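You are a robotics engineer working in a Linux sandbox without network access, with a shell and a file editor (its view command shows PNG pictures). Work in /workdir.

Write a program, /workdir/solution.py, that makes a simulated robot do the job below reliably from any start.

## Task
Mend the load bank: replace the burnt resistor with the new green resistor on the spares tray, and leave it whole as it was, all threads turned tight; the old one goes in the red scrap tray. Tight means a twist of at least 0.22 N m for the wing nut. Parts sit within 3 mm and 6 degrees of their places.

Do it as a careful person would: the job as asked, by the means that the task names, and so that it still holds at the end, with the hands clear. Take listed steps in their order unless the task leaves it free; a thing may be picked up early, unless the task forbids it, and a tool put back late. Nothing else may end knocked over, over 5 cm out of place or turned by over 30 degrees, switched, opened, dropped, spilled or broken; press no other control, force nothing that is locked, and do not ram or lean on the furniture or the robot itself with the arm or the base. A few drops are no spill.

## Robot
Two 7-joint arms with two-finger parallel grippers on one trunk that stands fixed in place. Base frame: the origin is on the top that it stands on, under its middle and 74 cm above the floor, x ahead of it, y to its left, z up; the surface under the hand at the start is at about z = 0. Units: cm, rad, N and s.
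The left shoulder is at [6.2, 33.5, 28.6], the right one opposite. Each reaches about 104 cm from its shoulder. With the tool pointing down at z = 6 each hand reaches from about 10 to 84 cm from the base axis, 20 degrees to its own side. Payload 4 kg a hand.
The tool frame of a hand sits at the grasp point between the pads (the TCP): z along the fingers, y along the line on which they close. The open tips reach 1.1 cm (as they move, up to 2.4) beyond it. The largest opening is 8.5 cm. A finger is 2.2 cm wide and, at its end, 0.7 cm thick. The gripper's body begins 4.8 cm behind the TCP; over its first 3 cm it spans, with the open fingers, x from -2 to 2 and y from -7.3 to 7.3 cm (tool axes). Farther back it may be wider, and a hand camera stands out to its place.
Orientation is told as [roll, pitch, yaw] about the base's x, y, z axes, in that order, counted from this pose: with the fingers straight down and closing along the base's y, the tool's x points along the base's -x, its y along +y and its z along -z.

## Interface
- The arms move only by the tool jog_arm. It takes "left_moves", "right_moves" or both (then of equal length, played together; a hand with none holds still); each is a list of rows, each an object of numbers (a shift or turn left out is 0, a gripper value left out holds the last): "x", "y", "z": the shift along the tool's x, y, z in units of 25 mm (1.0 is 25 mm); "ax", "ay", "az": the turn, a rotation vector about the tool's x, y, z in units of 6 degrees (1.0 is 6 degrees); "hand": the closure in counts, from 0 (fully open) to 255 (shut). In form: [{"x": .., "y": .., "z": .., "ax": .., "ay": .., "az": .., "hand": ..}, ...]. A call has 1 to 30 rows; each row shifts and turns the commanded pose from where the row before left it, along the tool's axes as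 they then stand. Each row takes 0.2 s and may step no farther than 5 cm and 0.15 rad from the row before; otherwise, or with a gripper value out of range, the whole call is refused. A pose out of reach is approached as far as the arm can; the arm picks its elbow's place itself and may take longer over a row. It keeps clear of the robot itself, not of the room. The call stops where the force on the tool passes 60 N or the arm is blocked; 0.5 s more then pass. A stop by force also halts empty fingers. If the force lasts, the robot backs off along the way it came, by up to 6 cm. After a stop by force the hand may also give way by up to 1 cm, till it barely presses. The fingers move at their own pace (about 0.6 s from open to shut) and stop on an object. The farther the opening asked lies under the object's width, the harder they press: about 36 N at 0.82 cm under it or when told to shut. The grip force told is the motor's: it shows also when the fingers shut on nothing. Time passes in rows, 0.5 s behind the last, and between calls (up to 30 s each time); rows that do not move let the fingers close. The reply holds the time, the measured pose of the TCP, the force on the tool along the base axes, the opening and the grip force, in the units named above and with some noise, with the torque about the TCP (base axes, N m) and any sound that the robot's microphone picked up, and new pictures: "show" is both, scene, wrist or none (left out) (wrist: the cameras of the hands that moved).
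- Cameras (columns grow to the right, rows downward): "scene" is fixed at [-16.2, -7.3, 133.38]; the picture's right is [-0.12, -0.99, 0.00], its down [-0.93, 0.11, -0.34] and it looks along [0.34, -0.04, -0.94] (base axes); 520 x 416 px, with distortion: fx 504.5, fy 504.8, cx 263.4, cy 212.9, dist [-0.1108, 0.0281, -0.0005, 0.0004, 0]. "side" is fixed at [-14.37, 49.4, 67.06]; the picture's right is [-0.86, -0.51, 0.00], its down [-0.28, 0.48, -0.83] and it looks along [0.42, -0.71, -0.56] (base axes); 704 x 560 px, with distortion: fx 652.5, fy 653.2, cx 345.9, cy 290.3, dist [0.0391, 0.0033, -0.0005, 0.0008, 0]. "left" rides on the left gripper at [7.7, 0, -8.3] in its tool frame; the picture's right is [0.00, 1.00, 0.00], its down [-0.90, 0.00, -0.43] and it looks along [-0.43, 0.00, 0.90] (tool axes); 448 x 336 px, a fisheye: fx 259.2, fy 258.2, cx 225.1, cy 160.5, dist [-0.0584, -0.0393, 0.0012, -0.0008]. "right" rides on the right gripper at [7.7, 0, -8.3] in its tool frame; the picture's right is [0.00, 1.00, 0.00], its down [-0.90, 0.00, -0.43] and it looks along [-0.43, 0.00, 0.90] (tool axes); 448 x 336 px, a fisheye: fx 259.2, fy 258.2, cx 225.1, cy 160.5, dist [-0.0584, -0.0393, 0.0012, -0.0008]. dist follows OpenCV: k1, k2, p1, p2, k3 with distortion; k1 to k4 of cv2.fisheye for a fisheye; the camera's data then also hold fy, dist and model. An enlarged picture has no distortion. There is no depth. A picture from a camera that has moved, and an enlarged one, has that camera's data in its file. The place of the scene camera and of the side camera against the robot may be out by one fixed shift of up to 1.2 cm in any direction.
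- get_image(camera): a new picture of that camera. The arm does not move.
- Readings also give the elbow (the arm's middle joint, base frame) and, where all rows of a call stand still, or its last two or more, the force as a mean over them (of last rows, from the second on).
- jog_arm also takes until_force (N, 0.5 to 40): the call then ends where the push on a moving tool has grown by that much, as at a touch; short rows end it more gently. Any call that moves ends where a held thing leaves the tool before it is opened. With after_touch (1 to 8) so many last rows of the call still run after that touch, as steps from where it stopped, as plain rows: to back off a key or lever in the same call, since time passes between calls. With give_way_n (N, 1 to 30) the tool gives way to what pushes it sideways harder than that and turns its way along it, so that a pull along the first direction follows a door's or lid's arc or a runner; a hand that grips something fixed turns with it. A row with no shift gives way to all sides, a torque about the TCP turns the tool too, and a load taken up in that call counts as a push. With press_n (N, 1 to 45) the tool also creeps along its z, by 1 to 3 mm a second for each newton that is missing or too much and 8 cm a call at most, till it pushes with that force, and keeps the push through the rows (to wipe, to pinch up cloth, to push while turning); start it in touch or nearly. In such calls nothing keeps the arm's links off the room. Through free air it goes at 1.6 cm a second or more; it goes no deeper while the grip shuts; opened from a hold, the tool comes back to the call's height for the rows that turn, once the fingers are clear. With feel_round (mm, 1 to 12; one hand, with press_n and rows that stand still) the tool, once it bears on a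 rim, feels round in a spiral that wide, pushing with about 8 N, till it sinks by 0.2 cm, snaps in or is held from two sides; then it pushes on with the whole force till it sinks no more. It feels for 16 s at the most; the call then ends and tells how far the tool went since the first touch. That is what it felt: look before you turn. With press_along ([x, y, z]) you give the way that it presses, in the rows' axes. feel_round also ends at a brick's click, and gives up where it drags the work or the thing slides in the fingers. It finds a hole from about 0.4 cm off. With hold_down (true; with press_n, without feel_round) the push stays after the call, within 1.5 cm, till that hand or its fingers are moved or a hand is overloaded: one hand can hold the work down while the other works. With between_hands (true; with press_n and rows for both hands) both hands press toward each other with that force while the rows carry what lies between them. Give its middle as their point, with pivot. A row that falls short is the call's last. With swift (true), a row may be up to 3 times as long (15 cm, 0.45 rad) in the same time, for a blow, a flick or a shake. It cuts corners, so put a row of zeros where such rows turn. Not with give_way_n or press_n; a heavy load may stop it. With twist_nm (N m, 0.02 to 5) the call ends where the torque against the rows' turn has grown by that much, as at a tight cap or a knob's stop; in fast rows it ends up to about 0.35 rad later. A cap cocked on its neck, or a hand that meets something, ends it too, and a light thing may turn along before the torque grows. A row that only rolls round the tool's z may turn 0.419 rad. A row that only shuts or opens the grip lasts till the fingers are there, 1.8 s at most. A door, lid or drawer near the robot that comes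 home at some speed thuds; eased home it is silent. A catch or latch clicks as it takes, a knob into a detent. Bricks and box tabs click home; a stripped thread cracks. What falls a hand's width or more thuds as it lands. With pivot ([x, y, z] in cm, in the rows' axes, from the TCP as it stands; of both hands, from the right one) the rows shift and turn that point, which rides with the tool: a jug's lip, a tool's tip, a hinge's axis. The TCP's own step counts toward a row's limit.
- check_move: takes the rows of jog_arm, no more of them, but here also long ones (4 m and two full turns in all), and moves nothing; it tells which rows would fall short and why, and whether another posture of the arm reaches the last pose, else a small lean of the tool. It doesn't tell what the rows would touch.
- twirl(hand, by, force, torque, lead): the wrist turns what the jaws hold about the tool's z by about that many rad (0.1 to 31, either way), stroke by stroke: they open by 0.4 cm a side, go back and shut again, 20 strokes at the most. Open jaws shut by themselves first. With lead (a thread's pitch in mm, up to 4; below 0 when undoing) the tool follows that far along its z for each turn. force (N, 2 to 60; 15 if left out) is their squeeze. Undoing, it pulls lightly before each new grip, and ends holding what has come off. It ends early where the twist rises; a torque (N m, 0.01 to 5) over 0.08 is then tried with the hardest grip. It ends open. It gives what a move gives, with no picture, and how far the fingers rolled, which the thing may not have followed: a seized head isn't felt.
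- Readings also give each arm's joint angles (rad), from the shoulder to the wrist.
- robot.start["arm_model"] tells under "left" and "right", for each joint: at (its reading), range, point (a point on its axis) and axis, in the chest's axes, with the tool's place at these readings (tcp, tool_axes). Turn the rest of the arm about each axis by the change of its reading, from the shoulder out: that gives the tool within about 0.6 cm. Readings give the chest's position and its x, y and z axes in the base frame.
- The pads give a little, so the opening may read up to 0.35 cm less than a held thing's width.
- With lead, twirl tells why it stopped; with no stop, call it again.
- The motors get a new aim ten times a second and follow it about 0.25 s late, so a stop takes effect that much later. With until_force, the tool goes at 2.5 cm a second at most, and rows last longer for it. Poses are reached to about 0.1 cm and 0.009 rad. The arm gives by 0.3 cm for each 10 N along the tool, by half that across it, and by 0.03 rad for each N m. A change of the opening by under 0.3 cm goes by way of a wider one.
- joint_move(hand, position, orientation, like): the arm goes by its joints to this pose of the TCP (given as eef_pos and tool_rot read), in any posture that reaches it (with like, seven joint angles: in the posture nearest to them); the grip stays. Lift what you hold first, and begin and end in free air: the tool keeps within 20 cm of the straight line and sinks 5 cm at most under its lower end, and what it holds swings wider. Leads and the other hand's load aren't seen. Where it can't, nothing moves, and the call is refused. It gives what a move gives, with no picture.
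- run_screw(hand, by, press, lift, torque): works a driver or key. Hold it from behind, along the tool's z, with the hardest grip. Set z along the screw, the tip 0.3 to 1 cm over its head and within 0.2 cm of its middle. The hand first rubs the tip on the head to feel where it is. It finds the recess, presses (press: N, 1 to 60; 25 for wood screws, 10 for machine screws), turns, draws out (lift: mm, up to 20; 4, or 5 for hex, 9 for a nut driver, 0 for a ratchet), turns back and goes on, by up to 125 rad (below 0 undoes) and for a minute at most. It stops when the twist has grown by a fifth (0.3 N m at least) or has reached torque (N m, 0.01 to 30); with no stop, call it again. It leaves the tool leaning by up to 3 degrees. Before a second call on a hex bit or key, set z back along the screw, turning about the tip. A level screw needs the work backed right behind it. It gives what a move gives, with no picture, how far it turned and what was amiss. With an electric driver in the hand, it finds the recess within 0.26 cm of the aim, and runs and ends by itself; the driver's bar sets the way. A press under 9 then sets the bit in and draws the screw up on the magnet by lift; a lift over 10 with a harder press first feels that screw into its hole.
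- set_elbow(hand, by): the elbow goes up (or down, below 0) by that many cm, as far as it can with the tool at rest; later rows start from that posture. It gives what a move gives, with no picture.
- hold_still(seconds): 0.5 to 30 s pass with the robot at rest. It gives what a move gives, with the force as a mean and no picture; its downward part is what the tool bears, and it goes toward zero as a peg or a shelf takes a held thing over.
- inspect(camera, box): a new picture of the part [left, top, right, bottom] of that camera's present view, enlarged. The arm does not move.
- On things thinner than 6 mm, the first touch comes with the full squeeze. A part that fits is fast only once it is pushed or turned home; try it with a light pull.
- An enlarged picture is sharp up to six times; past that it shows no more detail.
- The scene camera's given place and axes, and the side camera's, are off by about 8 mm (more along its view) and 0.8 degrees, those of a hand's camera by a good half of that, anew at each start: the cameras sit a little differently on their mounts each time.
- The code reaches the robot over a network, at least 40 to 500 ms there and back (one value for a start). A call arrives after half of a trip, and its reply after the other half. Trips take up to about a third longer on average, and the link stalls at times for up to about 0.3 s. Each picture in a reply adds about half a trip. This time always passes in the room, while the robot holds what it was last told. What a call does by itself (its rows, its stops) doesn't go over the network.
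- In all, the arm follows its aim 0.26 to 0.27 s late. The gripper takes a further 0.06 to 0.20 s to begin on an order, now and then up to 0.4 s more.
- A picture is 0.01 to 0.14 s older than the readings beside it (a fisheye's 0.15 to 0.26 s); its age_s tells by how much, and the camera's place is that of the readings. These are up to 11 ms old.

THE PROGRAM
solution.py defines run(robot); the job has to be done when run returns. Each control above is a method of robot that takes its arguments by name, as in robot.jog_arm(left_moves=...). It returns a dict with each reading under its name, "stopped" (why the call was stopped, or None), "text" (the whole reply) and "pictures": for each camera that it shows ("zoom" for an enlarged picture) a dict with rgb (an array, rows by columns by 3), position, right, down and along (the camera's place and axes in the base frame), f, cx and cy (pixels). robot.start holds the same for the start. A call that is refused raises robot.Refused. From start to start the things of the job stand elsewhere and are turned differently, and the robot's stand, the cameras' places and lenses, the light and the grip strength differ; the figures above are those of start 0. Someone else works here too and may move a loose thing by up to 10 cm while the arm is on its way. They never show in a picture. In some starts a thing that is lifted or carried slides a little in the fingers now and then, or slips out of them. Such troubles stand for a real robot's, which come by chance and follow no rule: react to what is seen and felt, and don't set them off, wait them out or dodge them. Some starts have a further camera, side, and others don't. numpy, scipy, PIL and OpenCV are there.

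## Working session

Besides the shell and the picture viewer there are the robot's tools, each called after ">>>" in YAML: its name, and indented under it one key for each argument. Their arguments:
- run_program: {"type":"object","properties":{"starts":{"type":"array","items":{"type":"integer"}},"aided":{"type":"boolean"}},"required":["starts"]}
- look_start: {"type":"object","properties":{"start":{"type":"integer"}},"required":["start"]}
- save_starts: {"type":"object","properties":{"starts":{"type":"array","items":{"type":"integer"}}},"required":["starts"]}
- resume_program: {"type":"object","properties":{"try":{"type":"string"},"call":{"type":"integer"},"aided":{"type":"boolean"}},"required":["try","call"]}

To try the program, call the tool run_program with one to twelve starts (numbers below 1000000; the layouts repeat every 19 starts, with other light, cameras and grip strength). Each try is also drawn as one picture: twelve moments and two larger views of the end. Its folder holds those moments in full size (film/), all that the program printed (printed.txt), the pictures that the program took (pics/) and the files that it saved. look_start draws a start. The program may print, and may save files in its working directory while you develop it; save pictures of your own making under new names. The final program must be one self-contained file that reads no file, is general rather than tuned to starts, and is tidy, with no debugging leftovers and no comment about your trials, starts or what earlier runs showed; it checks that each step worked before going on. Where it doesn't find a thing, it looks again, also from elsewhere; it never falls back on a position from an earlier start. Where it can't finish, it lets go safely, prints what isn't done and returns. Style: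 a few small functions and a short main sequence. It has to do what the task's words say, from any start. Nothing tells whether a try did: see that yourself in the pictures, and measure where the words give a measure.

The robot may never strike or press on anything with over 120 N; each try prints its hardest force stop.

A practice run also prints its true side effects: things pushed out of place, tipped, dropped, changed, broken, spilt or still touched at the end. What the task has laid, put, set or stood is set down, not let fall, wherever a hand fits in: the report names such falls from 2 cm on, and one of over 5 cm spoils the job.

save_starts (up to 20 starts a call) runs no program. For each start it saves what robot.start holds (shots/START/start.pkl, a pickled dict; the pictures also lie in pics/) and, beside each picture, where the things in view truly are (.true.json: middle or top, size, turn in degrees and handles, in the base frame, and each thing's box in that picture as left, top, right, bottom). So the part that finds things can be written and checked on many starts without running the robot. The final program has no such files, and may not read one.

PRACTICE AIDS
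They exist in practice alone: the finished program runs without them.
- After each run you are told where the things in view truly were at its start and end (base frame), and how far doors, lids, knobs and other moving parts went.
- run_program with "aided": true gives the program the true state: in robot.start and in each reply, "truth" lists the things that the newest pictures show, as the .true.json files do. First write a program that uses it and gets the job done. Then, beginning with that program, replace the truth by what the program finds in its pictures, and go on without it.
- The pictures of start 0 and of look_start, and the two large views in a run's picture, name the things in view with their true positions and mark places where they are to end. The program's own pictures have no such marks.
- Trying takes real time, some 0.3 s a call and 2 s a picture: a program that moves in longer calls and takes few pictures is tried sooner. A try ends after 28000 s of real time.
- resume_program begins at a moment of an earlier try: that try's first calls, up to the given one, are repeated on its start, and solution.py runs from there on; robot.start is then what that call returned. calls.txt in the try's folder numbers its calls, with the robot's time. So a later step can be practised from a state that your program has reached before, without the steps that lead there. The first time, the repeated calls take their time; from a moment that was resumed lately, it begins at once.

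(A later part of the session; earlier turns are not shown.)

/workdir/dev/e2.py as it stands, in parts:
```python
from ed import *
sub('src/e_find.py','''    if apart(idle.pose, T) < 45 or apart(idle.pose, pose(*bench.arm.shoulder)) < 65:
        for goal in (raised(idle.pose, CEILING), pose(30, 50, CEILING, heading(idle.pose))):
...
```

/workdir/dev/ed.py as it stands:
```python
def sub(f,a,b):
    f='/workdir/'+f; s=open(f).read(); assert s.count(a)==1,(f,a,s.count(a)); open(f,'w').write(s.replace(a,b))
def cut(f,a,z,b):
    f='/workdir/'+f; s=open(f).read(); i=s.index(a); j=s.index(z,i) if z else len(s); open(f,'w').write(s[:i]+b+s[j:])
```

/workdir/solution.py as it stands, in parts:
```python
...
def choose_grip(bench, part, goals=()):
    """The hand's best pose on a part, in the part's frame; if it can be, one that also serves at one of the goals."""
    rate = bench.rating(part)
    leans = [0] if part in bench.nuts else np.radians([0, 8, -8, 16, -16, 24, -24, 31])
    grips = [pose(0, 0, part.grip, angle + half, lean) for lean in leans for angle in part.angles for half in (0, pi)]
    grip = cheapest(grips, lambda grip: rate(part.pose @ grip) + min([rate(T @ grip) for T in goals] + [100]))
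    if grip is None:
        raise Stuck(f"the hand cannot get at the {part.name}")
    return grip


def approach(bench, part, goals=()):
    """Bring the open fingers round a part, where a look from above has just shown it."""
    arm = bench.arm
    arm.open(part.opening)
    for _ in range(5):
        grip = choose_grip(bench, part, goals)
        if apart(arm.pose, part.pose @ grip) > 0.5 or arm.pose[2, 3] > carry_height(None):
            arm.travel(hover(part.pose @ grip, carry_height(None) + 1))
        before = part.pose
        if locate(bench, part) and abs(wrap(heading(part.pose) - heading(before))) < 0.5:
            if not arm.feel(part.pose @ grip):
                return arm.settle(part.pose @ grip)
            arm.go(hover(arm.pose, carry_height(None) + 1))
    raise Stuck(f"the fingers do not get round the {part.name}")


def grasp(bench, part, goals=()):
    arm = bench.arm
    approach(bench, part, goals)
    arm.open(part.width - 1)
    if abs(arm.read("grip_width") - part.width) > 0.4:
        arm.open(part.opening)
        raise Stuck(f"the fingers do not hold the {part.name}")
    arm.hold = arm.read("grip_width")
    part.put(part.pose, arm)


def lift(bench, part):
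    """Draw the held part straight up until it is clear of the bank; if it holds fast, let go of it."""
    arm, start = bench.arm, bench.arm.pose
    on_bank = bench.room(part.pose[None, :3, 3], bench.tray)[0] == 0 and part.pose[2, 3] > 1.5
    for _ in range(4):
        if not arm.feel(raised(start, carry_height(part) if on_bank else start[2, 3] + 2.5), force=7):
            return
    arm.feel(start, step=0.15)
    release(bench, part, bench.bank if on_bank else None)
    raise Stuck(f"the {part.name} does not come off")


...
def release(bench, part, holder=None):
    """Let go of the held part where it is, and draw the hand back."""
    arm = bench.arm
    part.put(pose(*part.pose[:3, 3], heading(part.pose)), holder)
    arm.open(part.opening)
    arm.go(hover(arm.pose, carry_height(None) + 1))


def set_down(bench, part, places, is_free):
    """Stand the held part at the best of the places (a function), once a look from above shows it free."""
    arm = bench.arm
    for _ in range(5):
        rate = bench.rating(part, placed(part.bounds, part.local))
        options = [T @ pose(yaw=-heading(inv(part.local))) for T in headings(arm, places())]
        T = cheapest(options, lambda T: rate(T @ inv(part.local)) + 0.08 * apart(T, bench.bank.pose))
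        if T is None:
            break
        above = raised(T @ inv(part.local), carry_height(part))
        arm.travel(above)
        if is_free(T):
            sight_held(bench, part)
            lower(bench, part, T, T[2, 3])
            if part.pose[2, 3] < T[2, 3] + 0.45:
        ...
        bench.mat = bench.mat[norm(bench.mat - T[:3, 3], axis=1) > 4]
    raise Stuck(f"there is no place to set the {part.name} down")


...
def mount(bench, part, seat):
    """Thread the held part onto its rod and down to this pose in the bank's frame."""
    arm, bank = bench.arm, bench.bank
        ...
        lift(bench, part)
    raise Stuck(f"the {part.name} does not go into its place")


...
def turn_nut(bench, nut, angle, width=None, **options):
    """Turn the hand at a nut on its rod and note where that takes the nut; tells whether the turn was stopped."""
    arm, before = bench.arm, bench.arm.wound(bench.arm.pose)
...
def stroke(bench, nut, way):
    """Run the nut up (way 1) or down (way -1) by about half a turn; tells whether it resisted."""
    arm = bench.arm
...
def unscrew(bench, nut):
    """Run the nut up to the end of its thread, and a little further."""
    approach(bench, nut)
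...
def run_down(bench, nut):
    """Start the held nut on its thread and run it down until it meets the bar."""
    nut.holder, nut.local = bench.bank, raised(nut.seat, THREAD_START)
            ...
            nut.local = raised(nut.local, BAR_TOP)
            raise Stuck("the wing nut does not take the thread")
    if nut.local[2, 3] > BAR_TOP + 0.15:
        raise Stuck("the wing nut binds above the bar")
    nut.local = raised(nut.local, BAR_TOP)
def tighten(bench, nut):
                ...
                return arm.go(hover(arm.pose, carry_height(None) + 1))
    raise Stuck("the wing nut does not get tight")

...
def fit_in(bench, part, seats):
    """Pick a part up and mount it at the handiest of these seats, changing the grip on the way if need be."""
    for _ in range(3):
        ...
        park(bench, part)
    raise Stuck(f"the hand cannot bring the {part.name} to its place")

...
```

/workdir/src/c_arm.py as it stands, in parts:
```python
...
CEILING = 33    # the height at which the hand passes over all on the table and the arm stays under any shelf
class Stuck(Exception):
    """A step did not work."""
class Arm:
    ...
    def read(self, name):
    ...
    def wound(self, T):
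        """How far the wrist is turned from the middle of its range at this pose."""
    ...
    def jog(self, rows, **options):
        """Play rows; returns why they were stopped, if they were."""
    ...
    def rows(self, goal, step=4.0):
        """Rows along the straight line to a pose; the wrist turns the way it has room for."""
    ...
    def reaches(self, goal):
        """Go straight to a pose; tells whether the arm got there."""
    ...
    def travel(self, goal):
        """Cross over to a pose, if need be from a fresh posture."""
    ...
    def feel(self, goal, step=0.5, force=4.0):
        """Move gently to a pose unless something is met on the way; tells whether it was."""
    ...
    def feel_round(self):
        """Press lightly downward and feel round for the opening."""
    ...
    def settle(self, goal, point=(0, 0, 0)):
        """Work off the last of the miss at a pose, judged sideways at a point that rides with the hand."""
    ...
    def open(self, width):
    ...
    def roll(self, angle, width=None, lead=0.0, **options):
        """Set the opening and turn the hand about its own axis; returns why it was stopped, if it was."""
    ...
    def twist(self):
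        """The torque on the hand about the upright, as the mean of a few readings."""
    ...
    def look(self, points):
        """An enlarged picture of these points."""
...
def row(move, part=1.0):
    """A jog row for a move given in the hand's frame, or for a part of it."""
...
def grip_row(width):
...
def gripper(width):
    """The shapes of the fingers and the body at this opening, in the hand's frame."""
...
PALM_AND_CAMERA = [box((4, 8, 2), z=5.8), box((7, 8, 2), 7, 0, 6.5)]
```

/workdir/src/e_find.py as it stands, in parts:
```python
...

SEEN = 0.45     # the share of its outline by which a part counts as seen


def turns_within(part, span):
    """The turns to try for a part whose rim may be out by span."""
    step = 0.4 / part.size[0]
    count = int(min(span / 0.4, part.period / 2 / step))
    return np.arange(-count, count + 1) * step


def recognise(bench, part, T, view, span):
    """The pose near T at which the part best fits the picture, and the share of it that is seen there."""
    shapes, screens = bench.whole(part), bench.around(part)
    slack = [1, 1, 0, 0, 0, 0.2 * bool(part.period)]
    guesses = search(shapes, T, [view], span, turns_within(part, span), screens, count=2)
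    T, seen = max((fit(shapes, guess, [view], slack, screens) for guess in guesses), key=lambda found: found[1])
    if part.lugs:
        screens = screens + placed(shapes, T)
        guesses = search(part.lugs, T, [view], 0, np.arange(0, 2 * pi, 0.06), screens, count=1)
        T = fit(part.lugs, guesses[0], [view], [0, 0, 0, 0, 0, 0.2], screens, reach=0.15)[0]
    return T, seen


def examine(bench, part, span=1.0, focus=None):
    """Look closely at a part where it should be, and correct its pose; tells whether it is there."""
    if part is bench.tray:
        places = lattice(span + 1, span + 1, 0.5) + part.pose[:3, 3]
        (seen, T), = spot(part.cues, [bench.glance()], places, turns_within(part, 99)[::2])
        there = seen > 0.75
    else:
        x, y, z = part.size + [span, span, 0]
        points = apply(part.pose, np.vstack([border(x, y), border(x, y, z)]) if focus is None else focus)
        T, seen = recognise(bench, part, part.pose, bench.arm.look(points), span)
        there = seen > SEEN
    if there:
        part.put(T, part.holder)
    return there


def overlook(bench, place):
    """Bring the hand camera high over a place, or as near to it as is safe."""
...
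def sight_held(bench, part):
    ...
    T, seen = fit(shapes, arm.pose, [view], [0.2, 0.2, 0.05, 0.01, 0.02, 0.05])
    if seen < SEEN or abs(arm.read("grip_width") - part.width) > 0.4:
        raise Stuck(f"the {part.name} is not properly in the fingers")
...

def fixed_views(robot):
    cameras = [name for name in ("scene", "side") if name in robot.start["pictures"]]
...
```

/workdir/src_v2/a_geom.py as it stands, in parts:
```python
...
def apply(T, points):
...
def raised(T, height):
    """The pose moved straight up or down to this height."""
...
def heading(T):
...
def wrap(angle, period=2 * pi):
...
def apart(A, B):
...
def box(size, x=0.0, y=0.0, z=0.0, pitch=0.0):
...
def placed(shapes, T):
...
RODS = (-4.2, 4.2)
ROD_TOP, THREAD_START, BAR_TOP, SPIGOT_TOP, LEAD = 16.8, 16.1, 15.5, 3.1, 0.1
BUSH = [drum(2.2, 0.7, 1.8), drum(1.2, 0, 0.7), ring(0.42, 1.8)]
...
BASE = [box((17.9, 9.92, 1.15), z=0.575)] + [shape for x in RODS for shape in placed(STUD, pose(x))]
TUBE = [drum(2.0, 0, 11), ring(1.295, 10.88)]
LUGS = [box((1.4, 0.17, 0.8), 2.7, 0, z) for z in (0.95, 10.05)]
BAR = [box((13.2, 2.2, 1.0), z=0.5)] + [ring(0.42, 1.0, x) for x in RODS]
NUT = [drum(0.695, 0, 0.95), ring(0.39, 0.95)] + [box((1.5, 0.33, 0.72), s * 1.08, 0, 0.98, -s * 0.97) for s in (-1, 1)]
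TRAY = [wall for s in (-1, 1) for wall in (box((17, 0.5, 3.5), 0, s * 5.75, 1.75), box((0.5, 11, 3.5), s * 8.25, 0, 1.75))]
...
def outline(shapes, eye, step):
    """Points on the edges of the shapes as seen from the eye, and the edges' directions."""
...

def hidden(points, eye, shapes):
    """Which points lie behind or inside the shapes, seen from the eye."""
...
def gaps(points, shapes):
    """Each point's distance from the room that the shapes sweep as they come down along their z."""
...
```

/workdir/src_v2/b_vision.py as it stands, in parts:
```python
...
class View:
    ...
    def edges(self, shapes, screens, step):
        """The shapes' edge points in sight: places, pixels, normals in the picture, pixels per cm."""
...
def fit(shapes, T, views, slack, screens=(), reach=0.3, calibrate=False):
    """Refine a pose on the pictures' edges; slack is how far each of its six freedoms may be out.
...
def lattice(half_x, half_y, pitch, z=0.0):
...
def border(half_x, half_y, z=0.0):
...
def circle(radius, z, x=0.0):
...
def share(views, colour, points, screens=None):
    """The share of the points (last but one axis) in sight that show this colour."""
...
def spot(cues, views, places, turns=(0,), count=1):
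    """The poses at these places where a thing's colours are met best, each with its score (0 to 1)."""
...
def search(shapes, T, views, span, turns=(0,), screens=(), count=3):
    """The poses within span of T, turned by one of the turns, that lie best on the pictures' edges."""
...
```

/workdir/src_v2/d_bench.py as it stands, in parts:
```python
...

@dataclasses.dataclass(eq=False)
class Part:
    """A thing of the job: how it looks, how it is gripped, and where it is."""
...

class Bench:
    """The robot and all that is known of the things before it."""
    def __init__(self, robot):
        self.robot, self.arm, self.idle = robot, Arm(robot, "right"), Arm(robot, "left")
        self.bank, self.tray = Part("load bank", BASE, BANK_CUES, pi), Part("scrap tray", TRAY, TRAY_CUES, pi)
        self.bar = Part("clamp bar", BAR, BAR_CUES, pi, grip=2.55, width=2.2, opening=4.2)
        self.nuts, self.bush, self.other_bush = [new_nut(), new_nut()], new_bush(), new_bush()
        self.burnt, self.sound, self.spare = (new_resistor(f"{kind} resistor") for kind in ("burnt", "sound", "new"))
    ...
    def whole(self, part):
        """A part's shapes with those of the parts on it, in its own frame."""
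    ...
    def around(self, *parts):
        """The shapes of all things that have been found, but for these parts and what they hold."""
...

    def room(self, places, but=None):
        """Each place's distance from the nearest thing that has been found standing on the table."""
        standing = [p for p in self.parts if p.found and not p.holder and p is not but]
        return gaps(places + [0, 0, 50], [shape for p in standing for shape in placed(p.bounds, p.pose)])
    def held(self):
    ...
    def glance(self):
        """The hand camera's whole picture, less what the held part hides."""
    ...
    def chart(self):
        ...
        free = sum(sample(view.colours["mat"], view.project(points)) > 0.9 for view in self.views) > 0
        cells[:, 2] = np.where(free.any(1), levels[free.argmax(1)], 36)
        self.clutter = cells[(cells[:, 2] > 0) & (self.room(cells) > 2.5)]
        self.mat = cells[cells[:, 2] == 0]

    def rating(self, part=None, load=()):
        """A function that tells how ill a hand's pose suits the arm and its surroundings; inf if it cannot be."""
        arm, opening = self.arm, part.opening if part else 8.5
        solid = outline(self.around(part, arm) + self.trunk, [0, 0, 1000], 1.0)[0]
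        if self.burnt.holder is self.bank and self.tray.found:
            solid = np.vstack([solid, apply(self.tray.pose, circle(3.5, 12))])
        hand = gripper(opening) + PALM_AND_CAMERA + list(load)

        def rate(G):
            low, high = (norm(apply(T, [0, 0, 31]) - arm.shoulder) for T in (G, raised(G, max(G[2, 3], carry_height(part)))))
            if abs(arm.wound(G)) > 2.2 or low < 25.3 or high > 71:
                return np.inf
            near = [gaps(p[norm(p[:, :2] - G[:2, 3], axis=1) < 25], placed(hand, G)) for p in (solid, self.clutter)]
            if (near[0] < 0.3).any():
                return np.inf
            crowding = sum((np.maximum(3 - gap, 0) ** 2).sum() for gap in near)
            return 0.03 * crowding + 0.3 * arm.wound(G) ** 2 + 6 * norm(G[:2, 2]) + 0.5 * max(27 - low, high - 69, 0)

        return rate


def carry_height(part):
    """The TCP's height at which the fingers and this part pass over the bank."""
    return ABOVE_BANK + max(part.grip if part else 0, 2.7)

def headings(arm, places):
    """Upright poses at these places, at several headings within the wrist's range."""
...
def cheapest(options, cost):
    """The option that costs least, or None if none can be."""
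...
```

View /workdir/view/a.png

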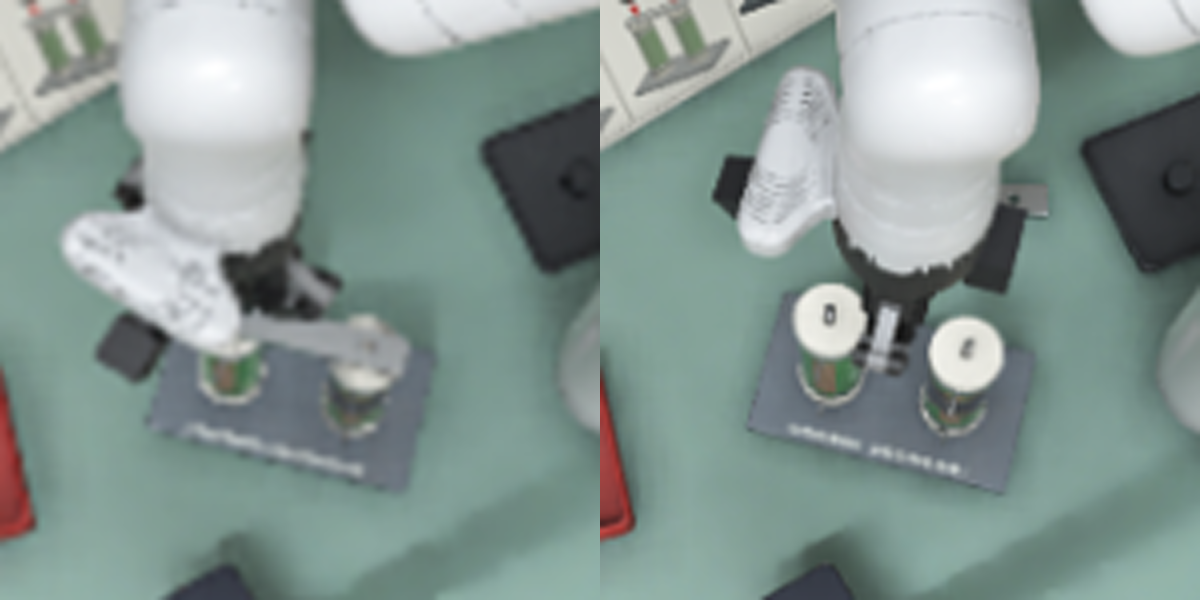

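```bash
cd /workdir && cat > dev/e3.py <<'E'
from ed import *
sub('src/a_geom.py','''def hidden(points''','''def lowest(shapes):
    return outline(shapes, [0, 0, 1000], 0.2)[0][:, 2].min()


def hidden(points''')
cut('src/d_bench.py','@dataclasses.dataclass(eq=False)\nclass Part','class Bench:','''OVER_BANK = ROD_TOP + 5.2       # the TCP's height at which the fingers and a flat part pass over the bank
OVER_BANK_TALL = OVER_BANK + 8  # the same with a resistor
NUT_GRIP = 2.6                  # the TCP's height above a nut's foot


@dataclasses.dataclass(eq=False)
class Form:
    """How a thing looks and is gripped, as it stands or as it lies after a fall."""
    shapes: list
    cues: list                  # colours, and the points that show them
    period: float               # the turn after which its body looks the same; 0 if it is round
    grips: list = ()            # the hand's poses on it
    width: float = 0.0          # between the pads
    opening: float = 0.0
    carry: float = OVER_BANK
    tip: float = 0.0            # if it has fallen over: the angle by which the hand tips it back
    lugs: tuple = ()

    @property
    def body(self):
        return self.shapes + list(self.lugs)

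    @functools.cached_property
    def size(self):
        """Half its length, half its width, and its height."""
        return np.abs(outline(self.body, [0, 0, 100], 0.5)[0]).max(0)

    @property
    def bounds(self):
        return [box(self.size * [2, 2, 1], z=self.size[2] / 2)]


class Part:
    """A thing of the job and where it is. It has the properties of its present form; the first is upright."""

    def __init__(self, name, *forms):
        self.name, self.forms, self.form = name, forms, forms[0]
        self.seat = None        # its pose in the whole bank
        self.holder = None      # the bank or the arm, if it rides with one
        self.local = None       # its pose on the holder; None while it is not found

    def __getattr__(self, name):
        return getattr(self.form, name)

    @property
    def pose(self):
        return self.holder.pose @ self.local if self.holder else self.local

    @property
    def found(self):
        return self.local is not None and getattr(self.holder, "found", True)

    def put(self, T, holder=None):
        self.holder, self.local = holder, inv(holder.pose) @ T if holder else T


def grips(height, angles=(0,), leans=(0, 8, -8, 16, -16, 24, -24, 31), back=0.0):
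    """The hand's poses at these headings (each also half a turn on) and leans, this far back from a height."""
    return [pose(0, 0, height, angle + half, np.radians(lean)) @ pose(z=back)
            for lean in leans for angle in angles for half in (0, pi)]


def tumbled(shapes, middle, tilt, roll=0.0):
    """The shapes as they lie with their top tipped toward x, and this height of their axis over the origin."""
    shapes = placed(shapes, pose(pitch=tilt) @ pose(z=-middle, yaw=pi / 2 + roll))
    return placed(shapes, pose(z=-lowest(shapes)))


def new_nut():
    cues = [("grey", lattice(1, 0, 0.5, 1)), ("mat", circle(2.8, 0))]
    fallen = [Form(tumbled(NUT, 1.4, *rest), cues, 2 * pi, [pose(z=2.25)], 3.5, 5.4, OVER_BANK_TALL, tip=1.05)
              for rest in ((pi / 2, 0.3), (pi / 2, -0.3), (2.1, 0), (pi, 0))]
    return Part("wing nut", Form(NUT, cues, pi, grips(NUT_GRIP, leans=[0]), 1.35, 4.6), *fallen)


def new_bush():
    cues, round_about = [("pale", circle(1.6, 1.8)), ("mat", circle(4.2, 0))], np.arange(8) * pi / 8
    by_the_corner = [G @ pose(1.1, 0, 2.05) for G in grips(0.12, round_about, [-50])]
    on_rim = [("pale", lattice(0, 1.6, 0.8, 2.2)), cues[1]]
    return Part("ceramic bush", Form(BUSH, cues, 0, grips(2.8, round_about), 4.4, 6.2),
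                Form(tumbled(BUSH, 1.25, pi / 2), on_rim, 2 * pi, grips(2.2, leans=(35, -50), back=1.7)[::3],
                     4.4, 6.2, OVER_BANK_TALL, tip=pi / 2),
                Form(tumbled(BUSH, 0, pi), cues, 0, by_the_corner, 4.4, 6.2, OVER_BANK_TALL, tip=pi / 2))


def new_resistor(name):
    upright = [("pale", circle(1.7, 11)), ("green", np.outer((2, 3.5, 5, 6.5), (0, 0, 1))), ("mat", circle(8.5, 0))]
    lying = [("green", lattice(4, 1, 1, 2)), ("mat", border(8, 5))]
    return Part(name, Form(TUBE, upright, 0, grips(10.8, np.linspace(-0.8, 0.8, 7)), 3.95, 5.8, OVER_BANK_TALL, lugs=LUGS),
                Form(tumbled(TUBE, 5.5, pi / 2), lying, pi, grips(2, leans=(35, -50), back=1.1),
                     3.95, 5.8, OVER_BANK_TALL, tip=pi / 2))


BANK_CUES = [("dark", border(8, 4, 1.3)), ("mat", border(10.5, 6.5)), ("mat", border(12, 8)),
             ("grey", np.vstack([circle(1.2, 14.5, x) for x in RODS]))]
TRAY_CUES = [("red", np.vstack([border(7, 4.5, 3.5), border(8, 5.5, 3.5)])),
             ("not_red", np.vstack([border(9.5, 7, 3), border(10.5, 8, 3)]))]
BAR_CUES = [("grey", lattice(6, 0, 1, 1)), ("mat", border(8.5, 3))]


''')
sub('src/d_bench.py','''        self.bank, self.tray = Part("load bank", BASE, BANK_CUES, pi), Part("scrap tray", TRAY, TRAY_CUES, pi)
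        self.bar = Part("clamp bar", BAR, BAR_CUES, pi, grip=2.55, width=2.2, opening=4.2)
''','''        self.bank, self.tray = Part("load bank", Form(BASE, BANK_CUES, pi)), Part("scrap tray", Form(TRAY, TRAY_CUES, pi))
        self.bar = Part("clamp bar", Form(BAR, BAR_CUES, pi, grips(2.55), 2.2, 4.2))
''')
sub('src/d_bench.py','''    def room(self, places, but=None):
        """Each place's distance from the nearest thing that has been found standing on the table."""
        standing = [p for p in self.parts if p.found and not p.holder and p is not but]''','''    def room(self, places, *but):
        """Each place's distance from the nearest thing that has been found standing on the table."""
        standing = [p for p in self.parts if p.found and not p.holder and p not in but]''')
sub('src/d_bench.py','''        cells[:, 2] = np.where(free.any(1), levels[free.argmax(1)], 36)
        self.clutter = cells[(cells[:, 2] > 0) & (self.room(cells) > 2.5)]
        self.mat = cells[cells[:, 2] == 0]
''','''        cells[:, 2] = np.where(free.any(1), levels[free.argmax(1)], 36)
        self.mat, tops = cells[cells[:, 2] == 0], cells[self.room(cells) > 2.5]
        self.clutter = np.vstack([tops[tops[:, 2] > depth] - [0, 0, depth] for depth in (0, 9, 18)])
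''')
cut('src/d_bench.py','    def rating(self','def headings(','''    def rating(self, part=None, load=()):
        """A function that tells how ill a hand's pose suits the arm and its surroundings; inf if it cannot be."""
        arm, (opening, carry) = self.arm, (part.opening, part.carry) if part else (8.5, OVER_BANK)
        solid = outline(self.around(part, arm) + self.trunk, [0, 0, 1000], 1.0)[0]
        if self.burnt.holder is self.bank and self.tray.found:
            solid = np.vstack([solid, apply(self.tray.pose, circle(3.5, 12))])
        hand = gripper(opening) + PALM_AND_CAMERA + list(load)

        def rate(G):
            low, high = (norm(apply(T, [0, 0, 31]) - arm.shoulder) for T in (G, raised(G, max(G[2, 3], carry))))
            if abs(arm.wound(G)) > 2.2 or low < 25.3 or high > 71:
                return np.inf
            middle = apply(G, [0, 0, 15])[:2]
            near = [gaps(p[norm(p[:, :2] - middle, axis=1) < 22], placed(hand, G)) for p in (solid, self.clutter)]
            if (near[0] < 0.3).any():
                return np.inf
            crowding = sum((np.maximum(3 - gap, 0) ** 2).sum() for gap in near)
            return 0.03 * crowding + 0.3 * arm.wound(G) ** 2 + 6 * norm(G[:2, 2]) + 0.5 * max(27 - low, high - 69, 0)

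        return rate


''')
cut('src/e_find.py','SEEN = 0.45','def fixed_views','''SEEN = 0.45     # the share of its outline by which a part counts as seen


def turns_within(form, span=np.inf):
    """The turns to try for a thing whose rim may be out by span."""
    step = 0.4 / form.size[0]
    count = int(min(span / 0.4, form.period / 2 / step))
    return np.arange(-count, count + 1) * step


def frame(form, margin):
    """Points round a thing, for a picture to take in."""
    x, y, z = form.size + [margin, margin, 0]
    return np.vstack([border(x, y), border(x, y, z)])


def recognise(bench, part, view, span, turns):
    """The pose within span of a part's at which it best fits the picture, and the share of it that is seen there."""
    shapes, screens, play = bench.whole(part), bench.around(part), min(span, 1)
    slack = [play, play, 0.1 * (part.holder is bench.bank), 0, 0, 0.2 * bool(part.period)]
    guesses = search(shapes, part.pose, [view], span, turns, screens, count=2)
    T, seen = max((fit(shapes, guess, [view], slack, screens, min(span, 0.3)) for guess in guesses), key=lambda f: f[1])
    if part.lugs:
        screens = screens + placed(shapes, T)
        guesses = search(part.lugs, T, [view], 0, np.arange(0, 2 * pi, 0.06), screens, count=1)
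        T = fit(part.lugs, guesses[0], [view], [0, 0, 0, 0, 0, 0.2], screens, reach=0.15)[0]
    return T, seen


def examine(bench, part, span, focus=None):
    """Look closely at a part where it should be, and correct its pose; tells whether it is there."""
    if part is bench.tray:
        places = lattice(span + 1, span + 1, 0.5) + part.pose[:3, 3]
        (seen, T), = spot(part.cues, [bench.glance()], places, turns_within(part)[::2])
        there = seen > 0.75
    else:
        view = bench.arm.look(apply(part.pose, frame(part, span) if focus is None else focus))
        T, seen = recognise(bench, part, view, span, turns_within(part, span))
        there = seen > SEEN
    if there:
        part.put(T)
    return there


def identify(bench, part):
    """Look closely at where a part may be, and note it in the form that fits best; tells whether one does."""
    if len(part.forms) == 1:
        return examine(bench, part, span=3)
    view, found = bench.arm.look(apply(part.pose, np.vstack([frame(form, 2.5) for form in part.forms]))), []
    for part.form in part.forms:
        T, seen = recognise(bench, part, view, 2.5, turns_within(part))
        length = len(view.edges(placed(part.shapes, T), bench.around(part), 0.2)[0])
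        found.append(((seen - 0.35) * length * (1 if part.tip else 1.3), seen, T, part.form))
    _, seen, part.local, part.form = max(found, key=lambda f: f[0])
    return seen > SEEN + 0.1


def overlook(bench, place):
    """Bring the hand camera high over a place, or as near to it as is safe."""
    rate = bench.rating()
    options = headings(bench.arm, lattice(24, 24, 6, CEILING) + [*place[:2], 0])
    goal = cheapest(options, lambda G: rate(G) + 0.2 * norm(G[:2, 3] - place[:2]))
    if goal is not None:
        bench.arm.travel(goal)
    return goal is not None


def candidates(bench, part, views, middle):
    """The poses round about the middle at which the pictures show the part's colours, likeliest first."""
    places = lattice(42, 42, min(part.forms[0].size[1] / 2.5, 1.5) + 0.3) + [*middle[:2], 0]
    places = places[bench.room(places, part, bench.tray) > 1]
    found = [f for form in part.forms[:2] for f in spot(form.cues, views, places, turns_within(form)[::3], count=3)]
    found = [T for score, T in sorted(found, key=lambda f: 0.003 * apart(f[1], pose(*middle)) - f[0]) if score > 0.45]
    return [T for i, T in enumerate(found) if all(apart(T, other) > 2 for other in found[:i])][:4]


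def seek(bench, part, middle, views=()):
    """Find a part anew: in the pictures at hand, else from over the middle, else from further round about."""
    part.put(None)
    for place in [None] * bool(views) + [middle, *circle(20, 0) + middle]:
        if place is not None:
            if not overlook(bench, place):
                continue
            views = [bench.glance()]
        for T in candidates(bench, part, views, middle):
            if overlook(bench, T[:3, 3]):
                part.put(T)
                if identify(bench, part) and bench.room(part.pose[None, :3, 3], part, bench.tray)[0] > 0:
                    return
                part.put(None)
    raise Stuck(f"the {part.name} cannot be found")


def locate(bench, part, focus=None):
    """Make sure of a part's place; tells whether it was still about where it had been."""
    before = part.pose
    if part.holder is bench.bank:
        stayed = locate(bench, bench.bank, about(part.local))
        if stayed and part in bench.nuts and not sight_seated(bench, part):
            raise Stuck("the wing nut is not seen on its rod")
        return stayed
    if examine(bench, part, 1.5, focus):
        return apart(before, part.pose) < 1.5 and abs(wrap(heading(part.pose) - heading(before), part.period or 2 * pi)) < 0.3
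    seek(bench, part, before[:3, 3])
    if part is bench.bank and abs(wrap(heading(part.pose) - heading(before))) > pi / 2:
        part.put(part.pose @ pose(yaw=pi))
    return False


def about(seat):
    """The points to look at, in the bank's frame, for work at a seat."""
    x, _, z = seat[:3, 3]
    return np.vstack([circle(4, z, x), circle(4, ROD_TOP, x)] if x else [border(8, 3, ROD_TOP)])


def sight_seated(bench, part):
    """Correct how a part on the bank is turned; tells whether it is there."""
    view = bench.arm.look(apply(part.pose, frame(part, 0.7)))
    T, seen = recognise(bench, part, view, 0.16, turns_within(part, np.inf if part in bench.nuts else 0))
    part.local = part.local @ pose(yaw=heading(inv(part.pose) @ T))
    return seen > SEEN


def sight_held(bench, part):
    """Correct how a part sits in the fingers, also if it has slid; tells whether it is seen there."""
    arm = bench.arm
    view, shapes = arm.look(apply(part.pose, frame(part, 0.3))), placed(part.body, part.local)
    firm = fit(shapes, arm.pose, [view], [0.2, 0.2, 0.05, 0.01, 0.02, 0.05])
    slid = fit(shapes, arm.pose, [view], [0.5, 0.2, 0.5, 0.02, 0.15, 0.15], reach=0.7)
    T, seen = slid if slid[1] > firm[1] + 0.08 else firm
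    if seen > SEEN:
        part.put(T @ part.local, arm)
    return seen > SEEN


''')
E
python3 dev/e3.py
cat > src/f_work.py <<'E'


# ---------------------------------------------------------------- handling the parts

def hover(G):
    """The pose clear of the bank from which the hand comes down to this one."""
    height = max(OVER_BANK + 1, G[2, 3])
    return raised(G @ pose(z=min((height - G[2, 3]) / G[2, 2], 13 / (norm(G[:2, 2]) + 1e-9))), height)


def choose_grip(bench, part, goals=()):
    """The hand's best pose on a part, in the part's frame; if it can be, one that also serves at one of the goals."""
    rate, goals = bench.rating(part), () if part.tip else goals
    grip = cheapest(part.grips, lambda grip: rate(part.pose @ grip) + min([rate(T @ grip) for T in goals] + [100]))
    if grip is None:
        raise Stuck(f"the hand cannot get at the {part.name}")
    return grip


def approach(bench, part, goals=()):
    """Bring the open fingers round a part, where a look from above has just shown it."""
    arm = bench.arm
    for _ in range(5):
        arm.open(part.opening)
        grip, before = choose_grip(bench, part, goals), part.pose
        if apart(arm.pose, before @ grip) > 0.5 or arm.pose[2, 3] > OVER_BANK:
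            arm.travel(hover(before @ grip))
        if locate(bench, part) and abs(wrap(heading(part.pose) - heading(before))) < 0.5:
            if not arm.feel(part.pose @ grip):
                return arm.settle(part.pose @ grip)
            arm.go(hover(arm.pose))
    raise Stuck(f"the fingers do not get round the {part.name}")


def grasp(bench, part, goals=()):
    arm = bench.arm
    approach(bench, part, goals)
    arm.open(part.width - 1)
    if abs(arm.read("grip_width") - part.width) > 0.4:
        raise Stuck(f"the fingers do not hold the {part.name}")
    arm.hold = arm.read("grip_width")
    part.put(part.pose, arm)


def lift(bench, part):
    """Draw the held part straight up until it is clear of the bank; if it holds fast, let go of it."""
    arm, start = bench.arm, bench.arm.pose
    on_bank = bench.room(part.pose[None, :3, 3], bench.tray)[0] == 0 and part.pose[2, 3] > 1.5
    for _ in range(4):
        if not arm.feel(raised(start, part.carry if on_bank else min(start[2, 3] + 2.5, CEILING)), force=7):
            return
    arm.feel(start, step=0.15)
    release(bench, part, bench.bank if on_bank else None)
    if on_bank:
        part.local = raised(part.local, part.seat[2, 3])
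    raise Stuck(f"the {part.name} does not come off")


def lower(bench, part, T, entry):
    """Let the held part down to a pose, with care from the entry's height on; tells whether it met anything."""
    arm, above = bench.arm, raised(T, entry + 0.7) @ inv(part.local)
    if arm.pose[2, 3] > above[2, 3] + 0.5 and arm.feel(above):
        return True
    arm.settle(above, part.local[:3, 3])
    return arm.feel(pose(z=-0.8) @ T @ inv(part.local), step=0.15)


def release(bench, part, holder=None):
    """Let go of the held part where it is, and draw the hand back."""
    arm = bench.arm
    part.put(pose(*part.pose[:3, 3], heading(part.pose)), holder)
    arm.open(part.opening)
    arm.reaches(hover(arm.pose))


def set_down(bench, part, places, is_free, next_grip=None):
    """Stand the held part at the best of the places (a function), once a look from above shows it free."""
    arm = bench.arm
    for _ in range(5):
        rate, grip = bench.rating(part, placed(part.bounds, part.local)), inv(part.local)

        def cost(T):
            return rate(T @ grip) + 0.08 * apart(T, bench.bank.pose) + (next_grip is not None and min(rate(T @ next_grip), 100))

        T = cheapest([T @ pose(yaw=-heading(grip)) for T in headings(arm, places())], cost)
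        if T is None:
            break
        above = raised(T @ grip, part.carry)
        arm.travel(above)
        if is_free(T):
            tolerance = 0.45 if sight_held(bench, part) else 1.5
            if lower(bench, part, T, T[2, 3]) and part.pose[2, 3] < T[2, 3] + tolerance:
                release(bench, part)
                return part.put(raised(part.pose, T[2, 3]))
            arm.go(above)
        bench.mat = bench.mat[norm(bench.mat - T[:3, 3], axis=1) > 4]
    raise Stuck(f"there is no place to set the {part.name} down")


def park(bench, part, next_grip=None):
    """Stand the held part on a free place of the mat, and see how it stands."""
    def places():
        return bench.mat[norm(bench.mat - bench.bank.pose[:3, 3], axis=1) < 35][::4]

    def is_free(T):
        points, views = apply(T, lattice(*part.size[:2] + 2, 0.7)), [bench.glance()]
        return share(views, "any", points) - share(views, "mat", points) < 0.12

    set_down(bench, part, places, is_free, next_grip)
    if part.tip:
        seek(bench, part, part.pose[:3, 3])
    else:
        locate(bench, part)


def tip_back(bench, part):
    """Stand a held part that had fallen over on the mat, tipped back toward upright by the hand."""
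    lean = -np.arcsin(bench.arm.pose[2, 0])
    hand = pose(pitch=lean - part.tip if lean > -0.3 else lean + part.tip)
    shapes = placed(part.shapes, hand @ part.local)
    foot = pose(z=lowest(shapes))
    part.form, part.local = dataclasses.replace(part.form, shapes=placed(shapes, inv(foot))), inv(hand) @ foot
    park(bench, part)


def mount(bench, part, seat):
    """Thread the held part onto its rod and down to this pose in the bank's frame."""
    arm, bank = bench.arm, bench.bank
    for _ in range(3):
        above = raised(bank.pose @ seat @ inv(part.local), part.carry)
        arm.travel(pose(yaw=heading(above)) @ pose(-4, 2.5) @ pose(yaw=-heading(above)) @ above)
        if not locate(bench, bank, about(seat)) or not sight_held(bench, part):
            continue
        T = bank.pose @ seat
        arm.go(raised(T, ROD_TOP + 0.7) @ inv(part.local))
        if lower(bench, part, T, SPIGOT_TOP if part.lugs else ROD_TOP):
            for _ in range(2):
                if part.pose[2, 3] > T[2, 3] + 0.28:
                    arm.feel_round()
            if abs(part.pose[2, 3] - T[2, 3]) < 0.28:
                return
        lift(bench, part)
    raise Stuck(f"the {part.name} does not go into its place")


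# ---------------------------------------------------------------- the wing nuts

LOOSE = 1.9     # the opening at which the fingers drive a nut by its wings and leave its hub free
PLAY = 0.6      # the angle by which the wings then trail the hand
TIGHT = 0.28    # N m


def turn_nut(bench, nut, angle, width=None, **options):
    """Turn the hand at a nut on its rod and note where that takes the nut; tells whether the turn was stopped."""
    arm, before = bench.arm, bench.arm.wound(bench.arm.pose)
    stopped = arm.roll(angle, width, LEAD, **options)
    height = nut.local[2, 3] + LEAD * (arm.wound(arm.pose) - before) / (2 * pi)
    trail = np.sign(angle) * PLAY * (width == LOOSE)
    nut.local = pose(nut.seat[0, 3], 0, height, heading(inv(bench.bank.pose) @ arm.pose) - trail)
    return bool(stopped)


def stroke(bench, nut, way):
    """Run the nut up (way 1) or down (way -1) by about half a turn; tells whether it resisted."""
    arm = bench.arm
    if way * arm.wound(arm.pose) > 0.8:
        arm.roll(-way * pi, nut.opening)
    G = pose(*nut.pose[:2, 3], np.clip(nut.pose[2, 3], BAR_TOP, THREAD_START) + NUT_GRIP, heading(arm.pose))
    if norm((G - arm.pose)[:3, 3]) > 0.25:
        arm.settle(G)
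    return turn_nut(bench, nut, way * pi / 2 - arm.wound(arm.pose), LOOSE, twist_nm=0.18)


def clamp(bench, nut):
    """Grip a seated nut hard and bear down on it, so that the bank stays put while it is turned."""
    approach(bench, nut)
    bench.arm.jog([grip_row(0), row(pose(z=-0.25))])


def unscrew(bench, nut):
    """Run the nut up to the end of its thread, and a little further."""
    approach(bench, nut)
    if stroke(bench, nut, 1) and nut.local[2, 3] < BAR_TOP + 0.1:
        clamp(bench, nut)
        turn_nut(bench, nut, 1.0, twist_nm=1.0)
    while nut.local[2, 3] < THREAD_START + 0.025 and not stroke(bench, nut, 1):
        pass
    nut.local = raised(nut.local, min(nut.local[2, 3], THREAD_START))


def run_down(bench, nut):
    """Start the held nut on its thread and run it down until it meets the bar."""
    nut.holder, nut.local = bench.bank, raised(nut.seat, THREAD_START)
    turn_nut(bench, nut, -2 - bench.arm.wound(bench.arm.pose), twist_nm=0.18)
    approach(bench, nut)
    while not stroke(bench, nut, -1):
        if nut.local[2, 3] < BAR_TOP - 0.25:
            nut.local = raised(nut.local, BAR_TOP)
            raise Stuck("the wing nut does not take the thread")
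    if nut.local[2, 3] > BAR_TOP + 0.15:
        raise Stuck("the wing nut binds above the bar")
    nut.local = raised(nut.local, BAR_TOP)


def tighten(bench, nut):
    """Turn the seated nut on in small steps until the twist that stays on the hand shows it tight."""
    arm = bench.arm
    for _ in range(3):
        clamp(bench, nut)
        while arm.wound(arm.pose) > -2.3:
            turn_nut(bench, nut, -0.12)
            if arm.read("moment")[2] > 1.3 * TIGHT and arm.twist() > TIGHT:
                nut.local = raised(nut.local, BAR_TOP)
                arm.open(nut.opening)
                return arm.go(hover(arm.pose))
    raise Stuck("the wing nut does not get tight")


# ---------------------------------------------------------------- the job

def take(bench, part, goals=()):
    """Pick a part up; one that has fallen over is first stood up again."""
    if part in bench.nuts and part.holder is bench.bank:
        unscrew(bench, part)
    for _ in range(4):
        grasp(bench, part, goals)
        lift(bench, part)
        if not part.tip:
            return
        tip_back(bench, part)
    raise Stuck(f"the {part.name} does not stand up")


def set_aside(bench, part):
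    if part.holder is bench.bank or part.tip or bench.room(part.pose[None, :3, 3], part)[0] < 4:
        take(bench, part)
        park(bench, part)


def in_tray(bench, part):
    return (np.abs(apply(inv(bench.tray.pose), part.pose[:3, 3])) < [7, 4.5, 1]).all()


def scrap(bench, part):
    if not in_tray(bench, part):
        take(bench, part)
        set_down(bench, part, lambda: [apply(bench.tray.pose, [0, 0, 0.5])], lambda T: locate(bench, bench.tray))
        locate(bench, part)
    overlook(bench, bench.tray.pose[:3, 3])
    locate(bench, bench.tray)
    if not in_tray(bench, part):
        raise Stuck(f"the {part.name} is not in the tray")


def fit_in(bench, part, seats):
    """Pick a part up and mount it at the handiest of these seats, changing the grip on the way if need be."""
    for _ in range(3):
        goals = [bench.bank.pose @ seat for seat in seats]
        take(bench, part, goals)
        rate = bench.rating(part)
        seat = cheapest(seats, lambda seat: rate(bench.bank.pose @ seat @ inv(part.local)))
        if seat is not None:
            return mount(bench, part, seat)
        park(bench, part, cheapest(part.grips, lambda grip: min(rate(T @ grip) for T in goals)))
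    raise Stuck(f"the hand cannot bring the {part.name} to its place")


def install(bench, part):
    turns = [0] if part.lugs else np.arange(0, 2 * pi, part.period or pi / 2)
    fit_in(bench, part, [part.seat @ pose(yaw=turn) for turn in turns])
    release(bench, part, bench.bank)
    part.local = part.seat
    if not sight_seated(bench, part) or abs(heading(inv(part.seat) @ part.local)) > 0.07:
        raise Stuck(f"the {part.name} does not sit right")


def screw_on(bench, nut):
    fit_in(bench, nut, [raised(nut.seat, THREAD_START) @ pose(yaw=turn) for turn in np.arange(8) * pi / 4])
    run_down(bench, nut)


def find_dropped(bench, part):
    """Find a part that has slipped out of the fingers: back on its rod if it fell there, else on the table."""
    place, seat = bench.arm.pose[:3, 3], raised(part.seat, THREAD_START) if part in bench.nuts else part.seat
    if apart(part.pose, bench.bank.pose @ seat) < 2 and not part.tip:
        part.put(None)
        locate(bench, bench.bank, about(seat))
        part.put(bench.bank.pose @ seat, bench.bank)
        if sight_seated(bench, part):
            return
    seek(bench, part, place)


def recover(bench, *parts):
    """After a step has failed: empty the hand, get it clear, and find the step's part if that is lost."""
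    arm, part = bench.arm, bench.held()
    if arm.hold and part:
        lift(bench, part)
        return park(bench, part)
    arm.open(max(arm.read("grip_width") + 1, 5.8) if part else max([p.opening for p in parts] + [4.6]))
    dropped = part and part.pose
    arm.feel(hover(arm.pose), force=15)
    if part:
        part.put(dropped)
        find_dropped(bench, part)
    for part in parts:
        if not part.found:
            seek(bench, part, bench.bank.pose[:3, 3])


def persist(bench, step, *parts):
    """Do a step, if need be at a later go; tells whether it worked."""
    for go in range(4):
        try:
            if go:
                recover(bench, *parts)
            step(bench, *parts)
            return True
        except (Stuck, bench.robot.Refused) as trouble:
            print(f"{step.__name__}: {trouble}")
    return False


def withdraw(bench):
    """Set down whatever is still in the hand, and take the hand up."""
    arm, part = bench.arm, bench.held()
    if arm.hold and part and not persist(bench, recover):
        arm.jog(arm.rows(raised(arm.pose, 2), 0.5), until_force=4)
    arm.open(max(arm.read("grip_width"), 6.2))
    arm.jog(arm.rows(raised(arm.pose, CEILING)), until_force=15)


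def run(robot):
    bench = Bench(robot)
    first, second = bench.nuts
    steps = [(survey,),
             (set_aside, first), (set_aside, second), (set_aside, bench.bar), (set_aside, bench.bush),
             (scrap, bench.burnt),
             (install, bench.spare), (install, bench.bush), (install, bench.bar),
             (screw_on, second), (tighten, second), (screw_on, first), (tighten, first), (tighten, second)]
    while steps and persist(bench, *steps[0]):
        steps.pop(0)
    for step, *parts in steps:
        print("not done:", step.__name__, *(part.name for part in parts))
    withdraw(bench)
E
./build.sh
```

```text
1263 solution.py
```

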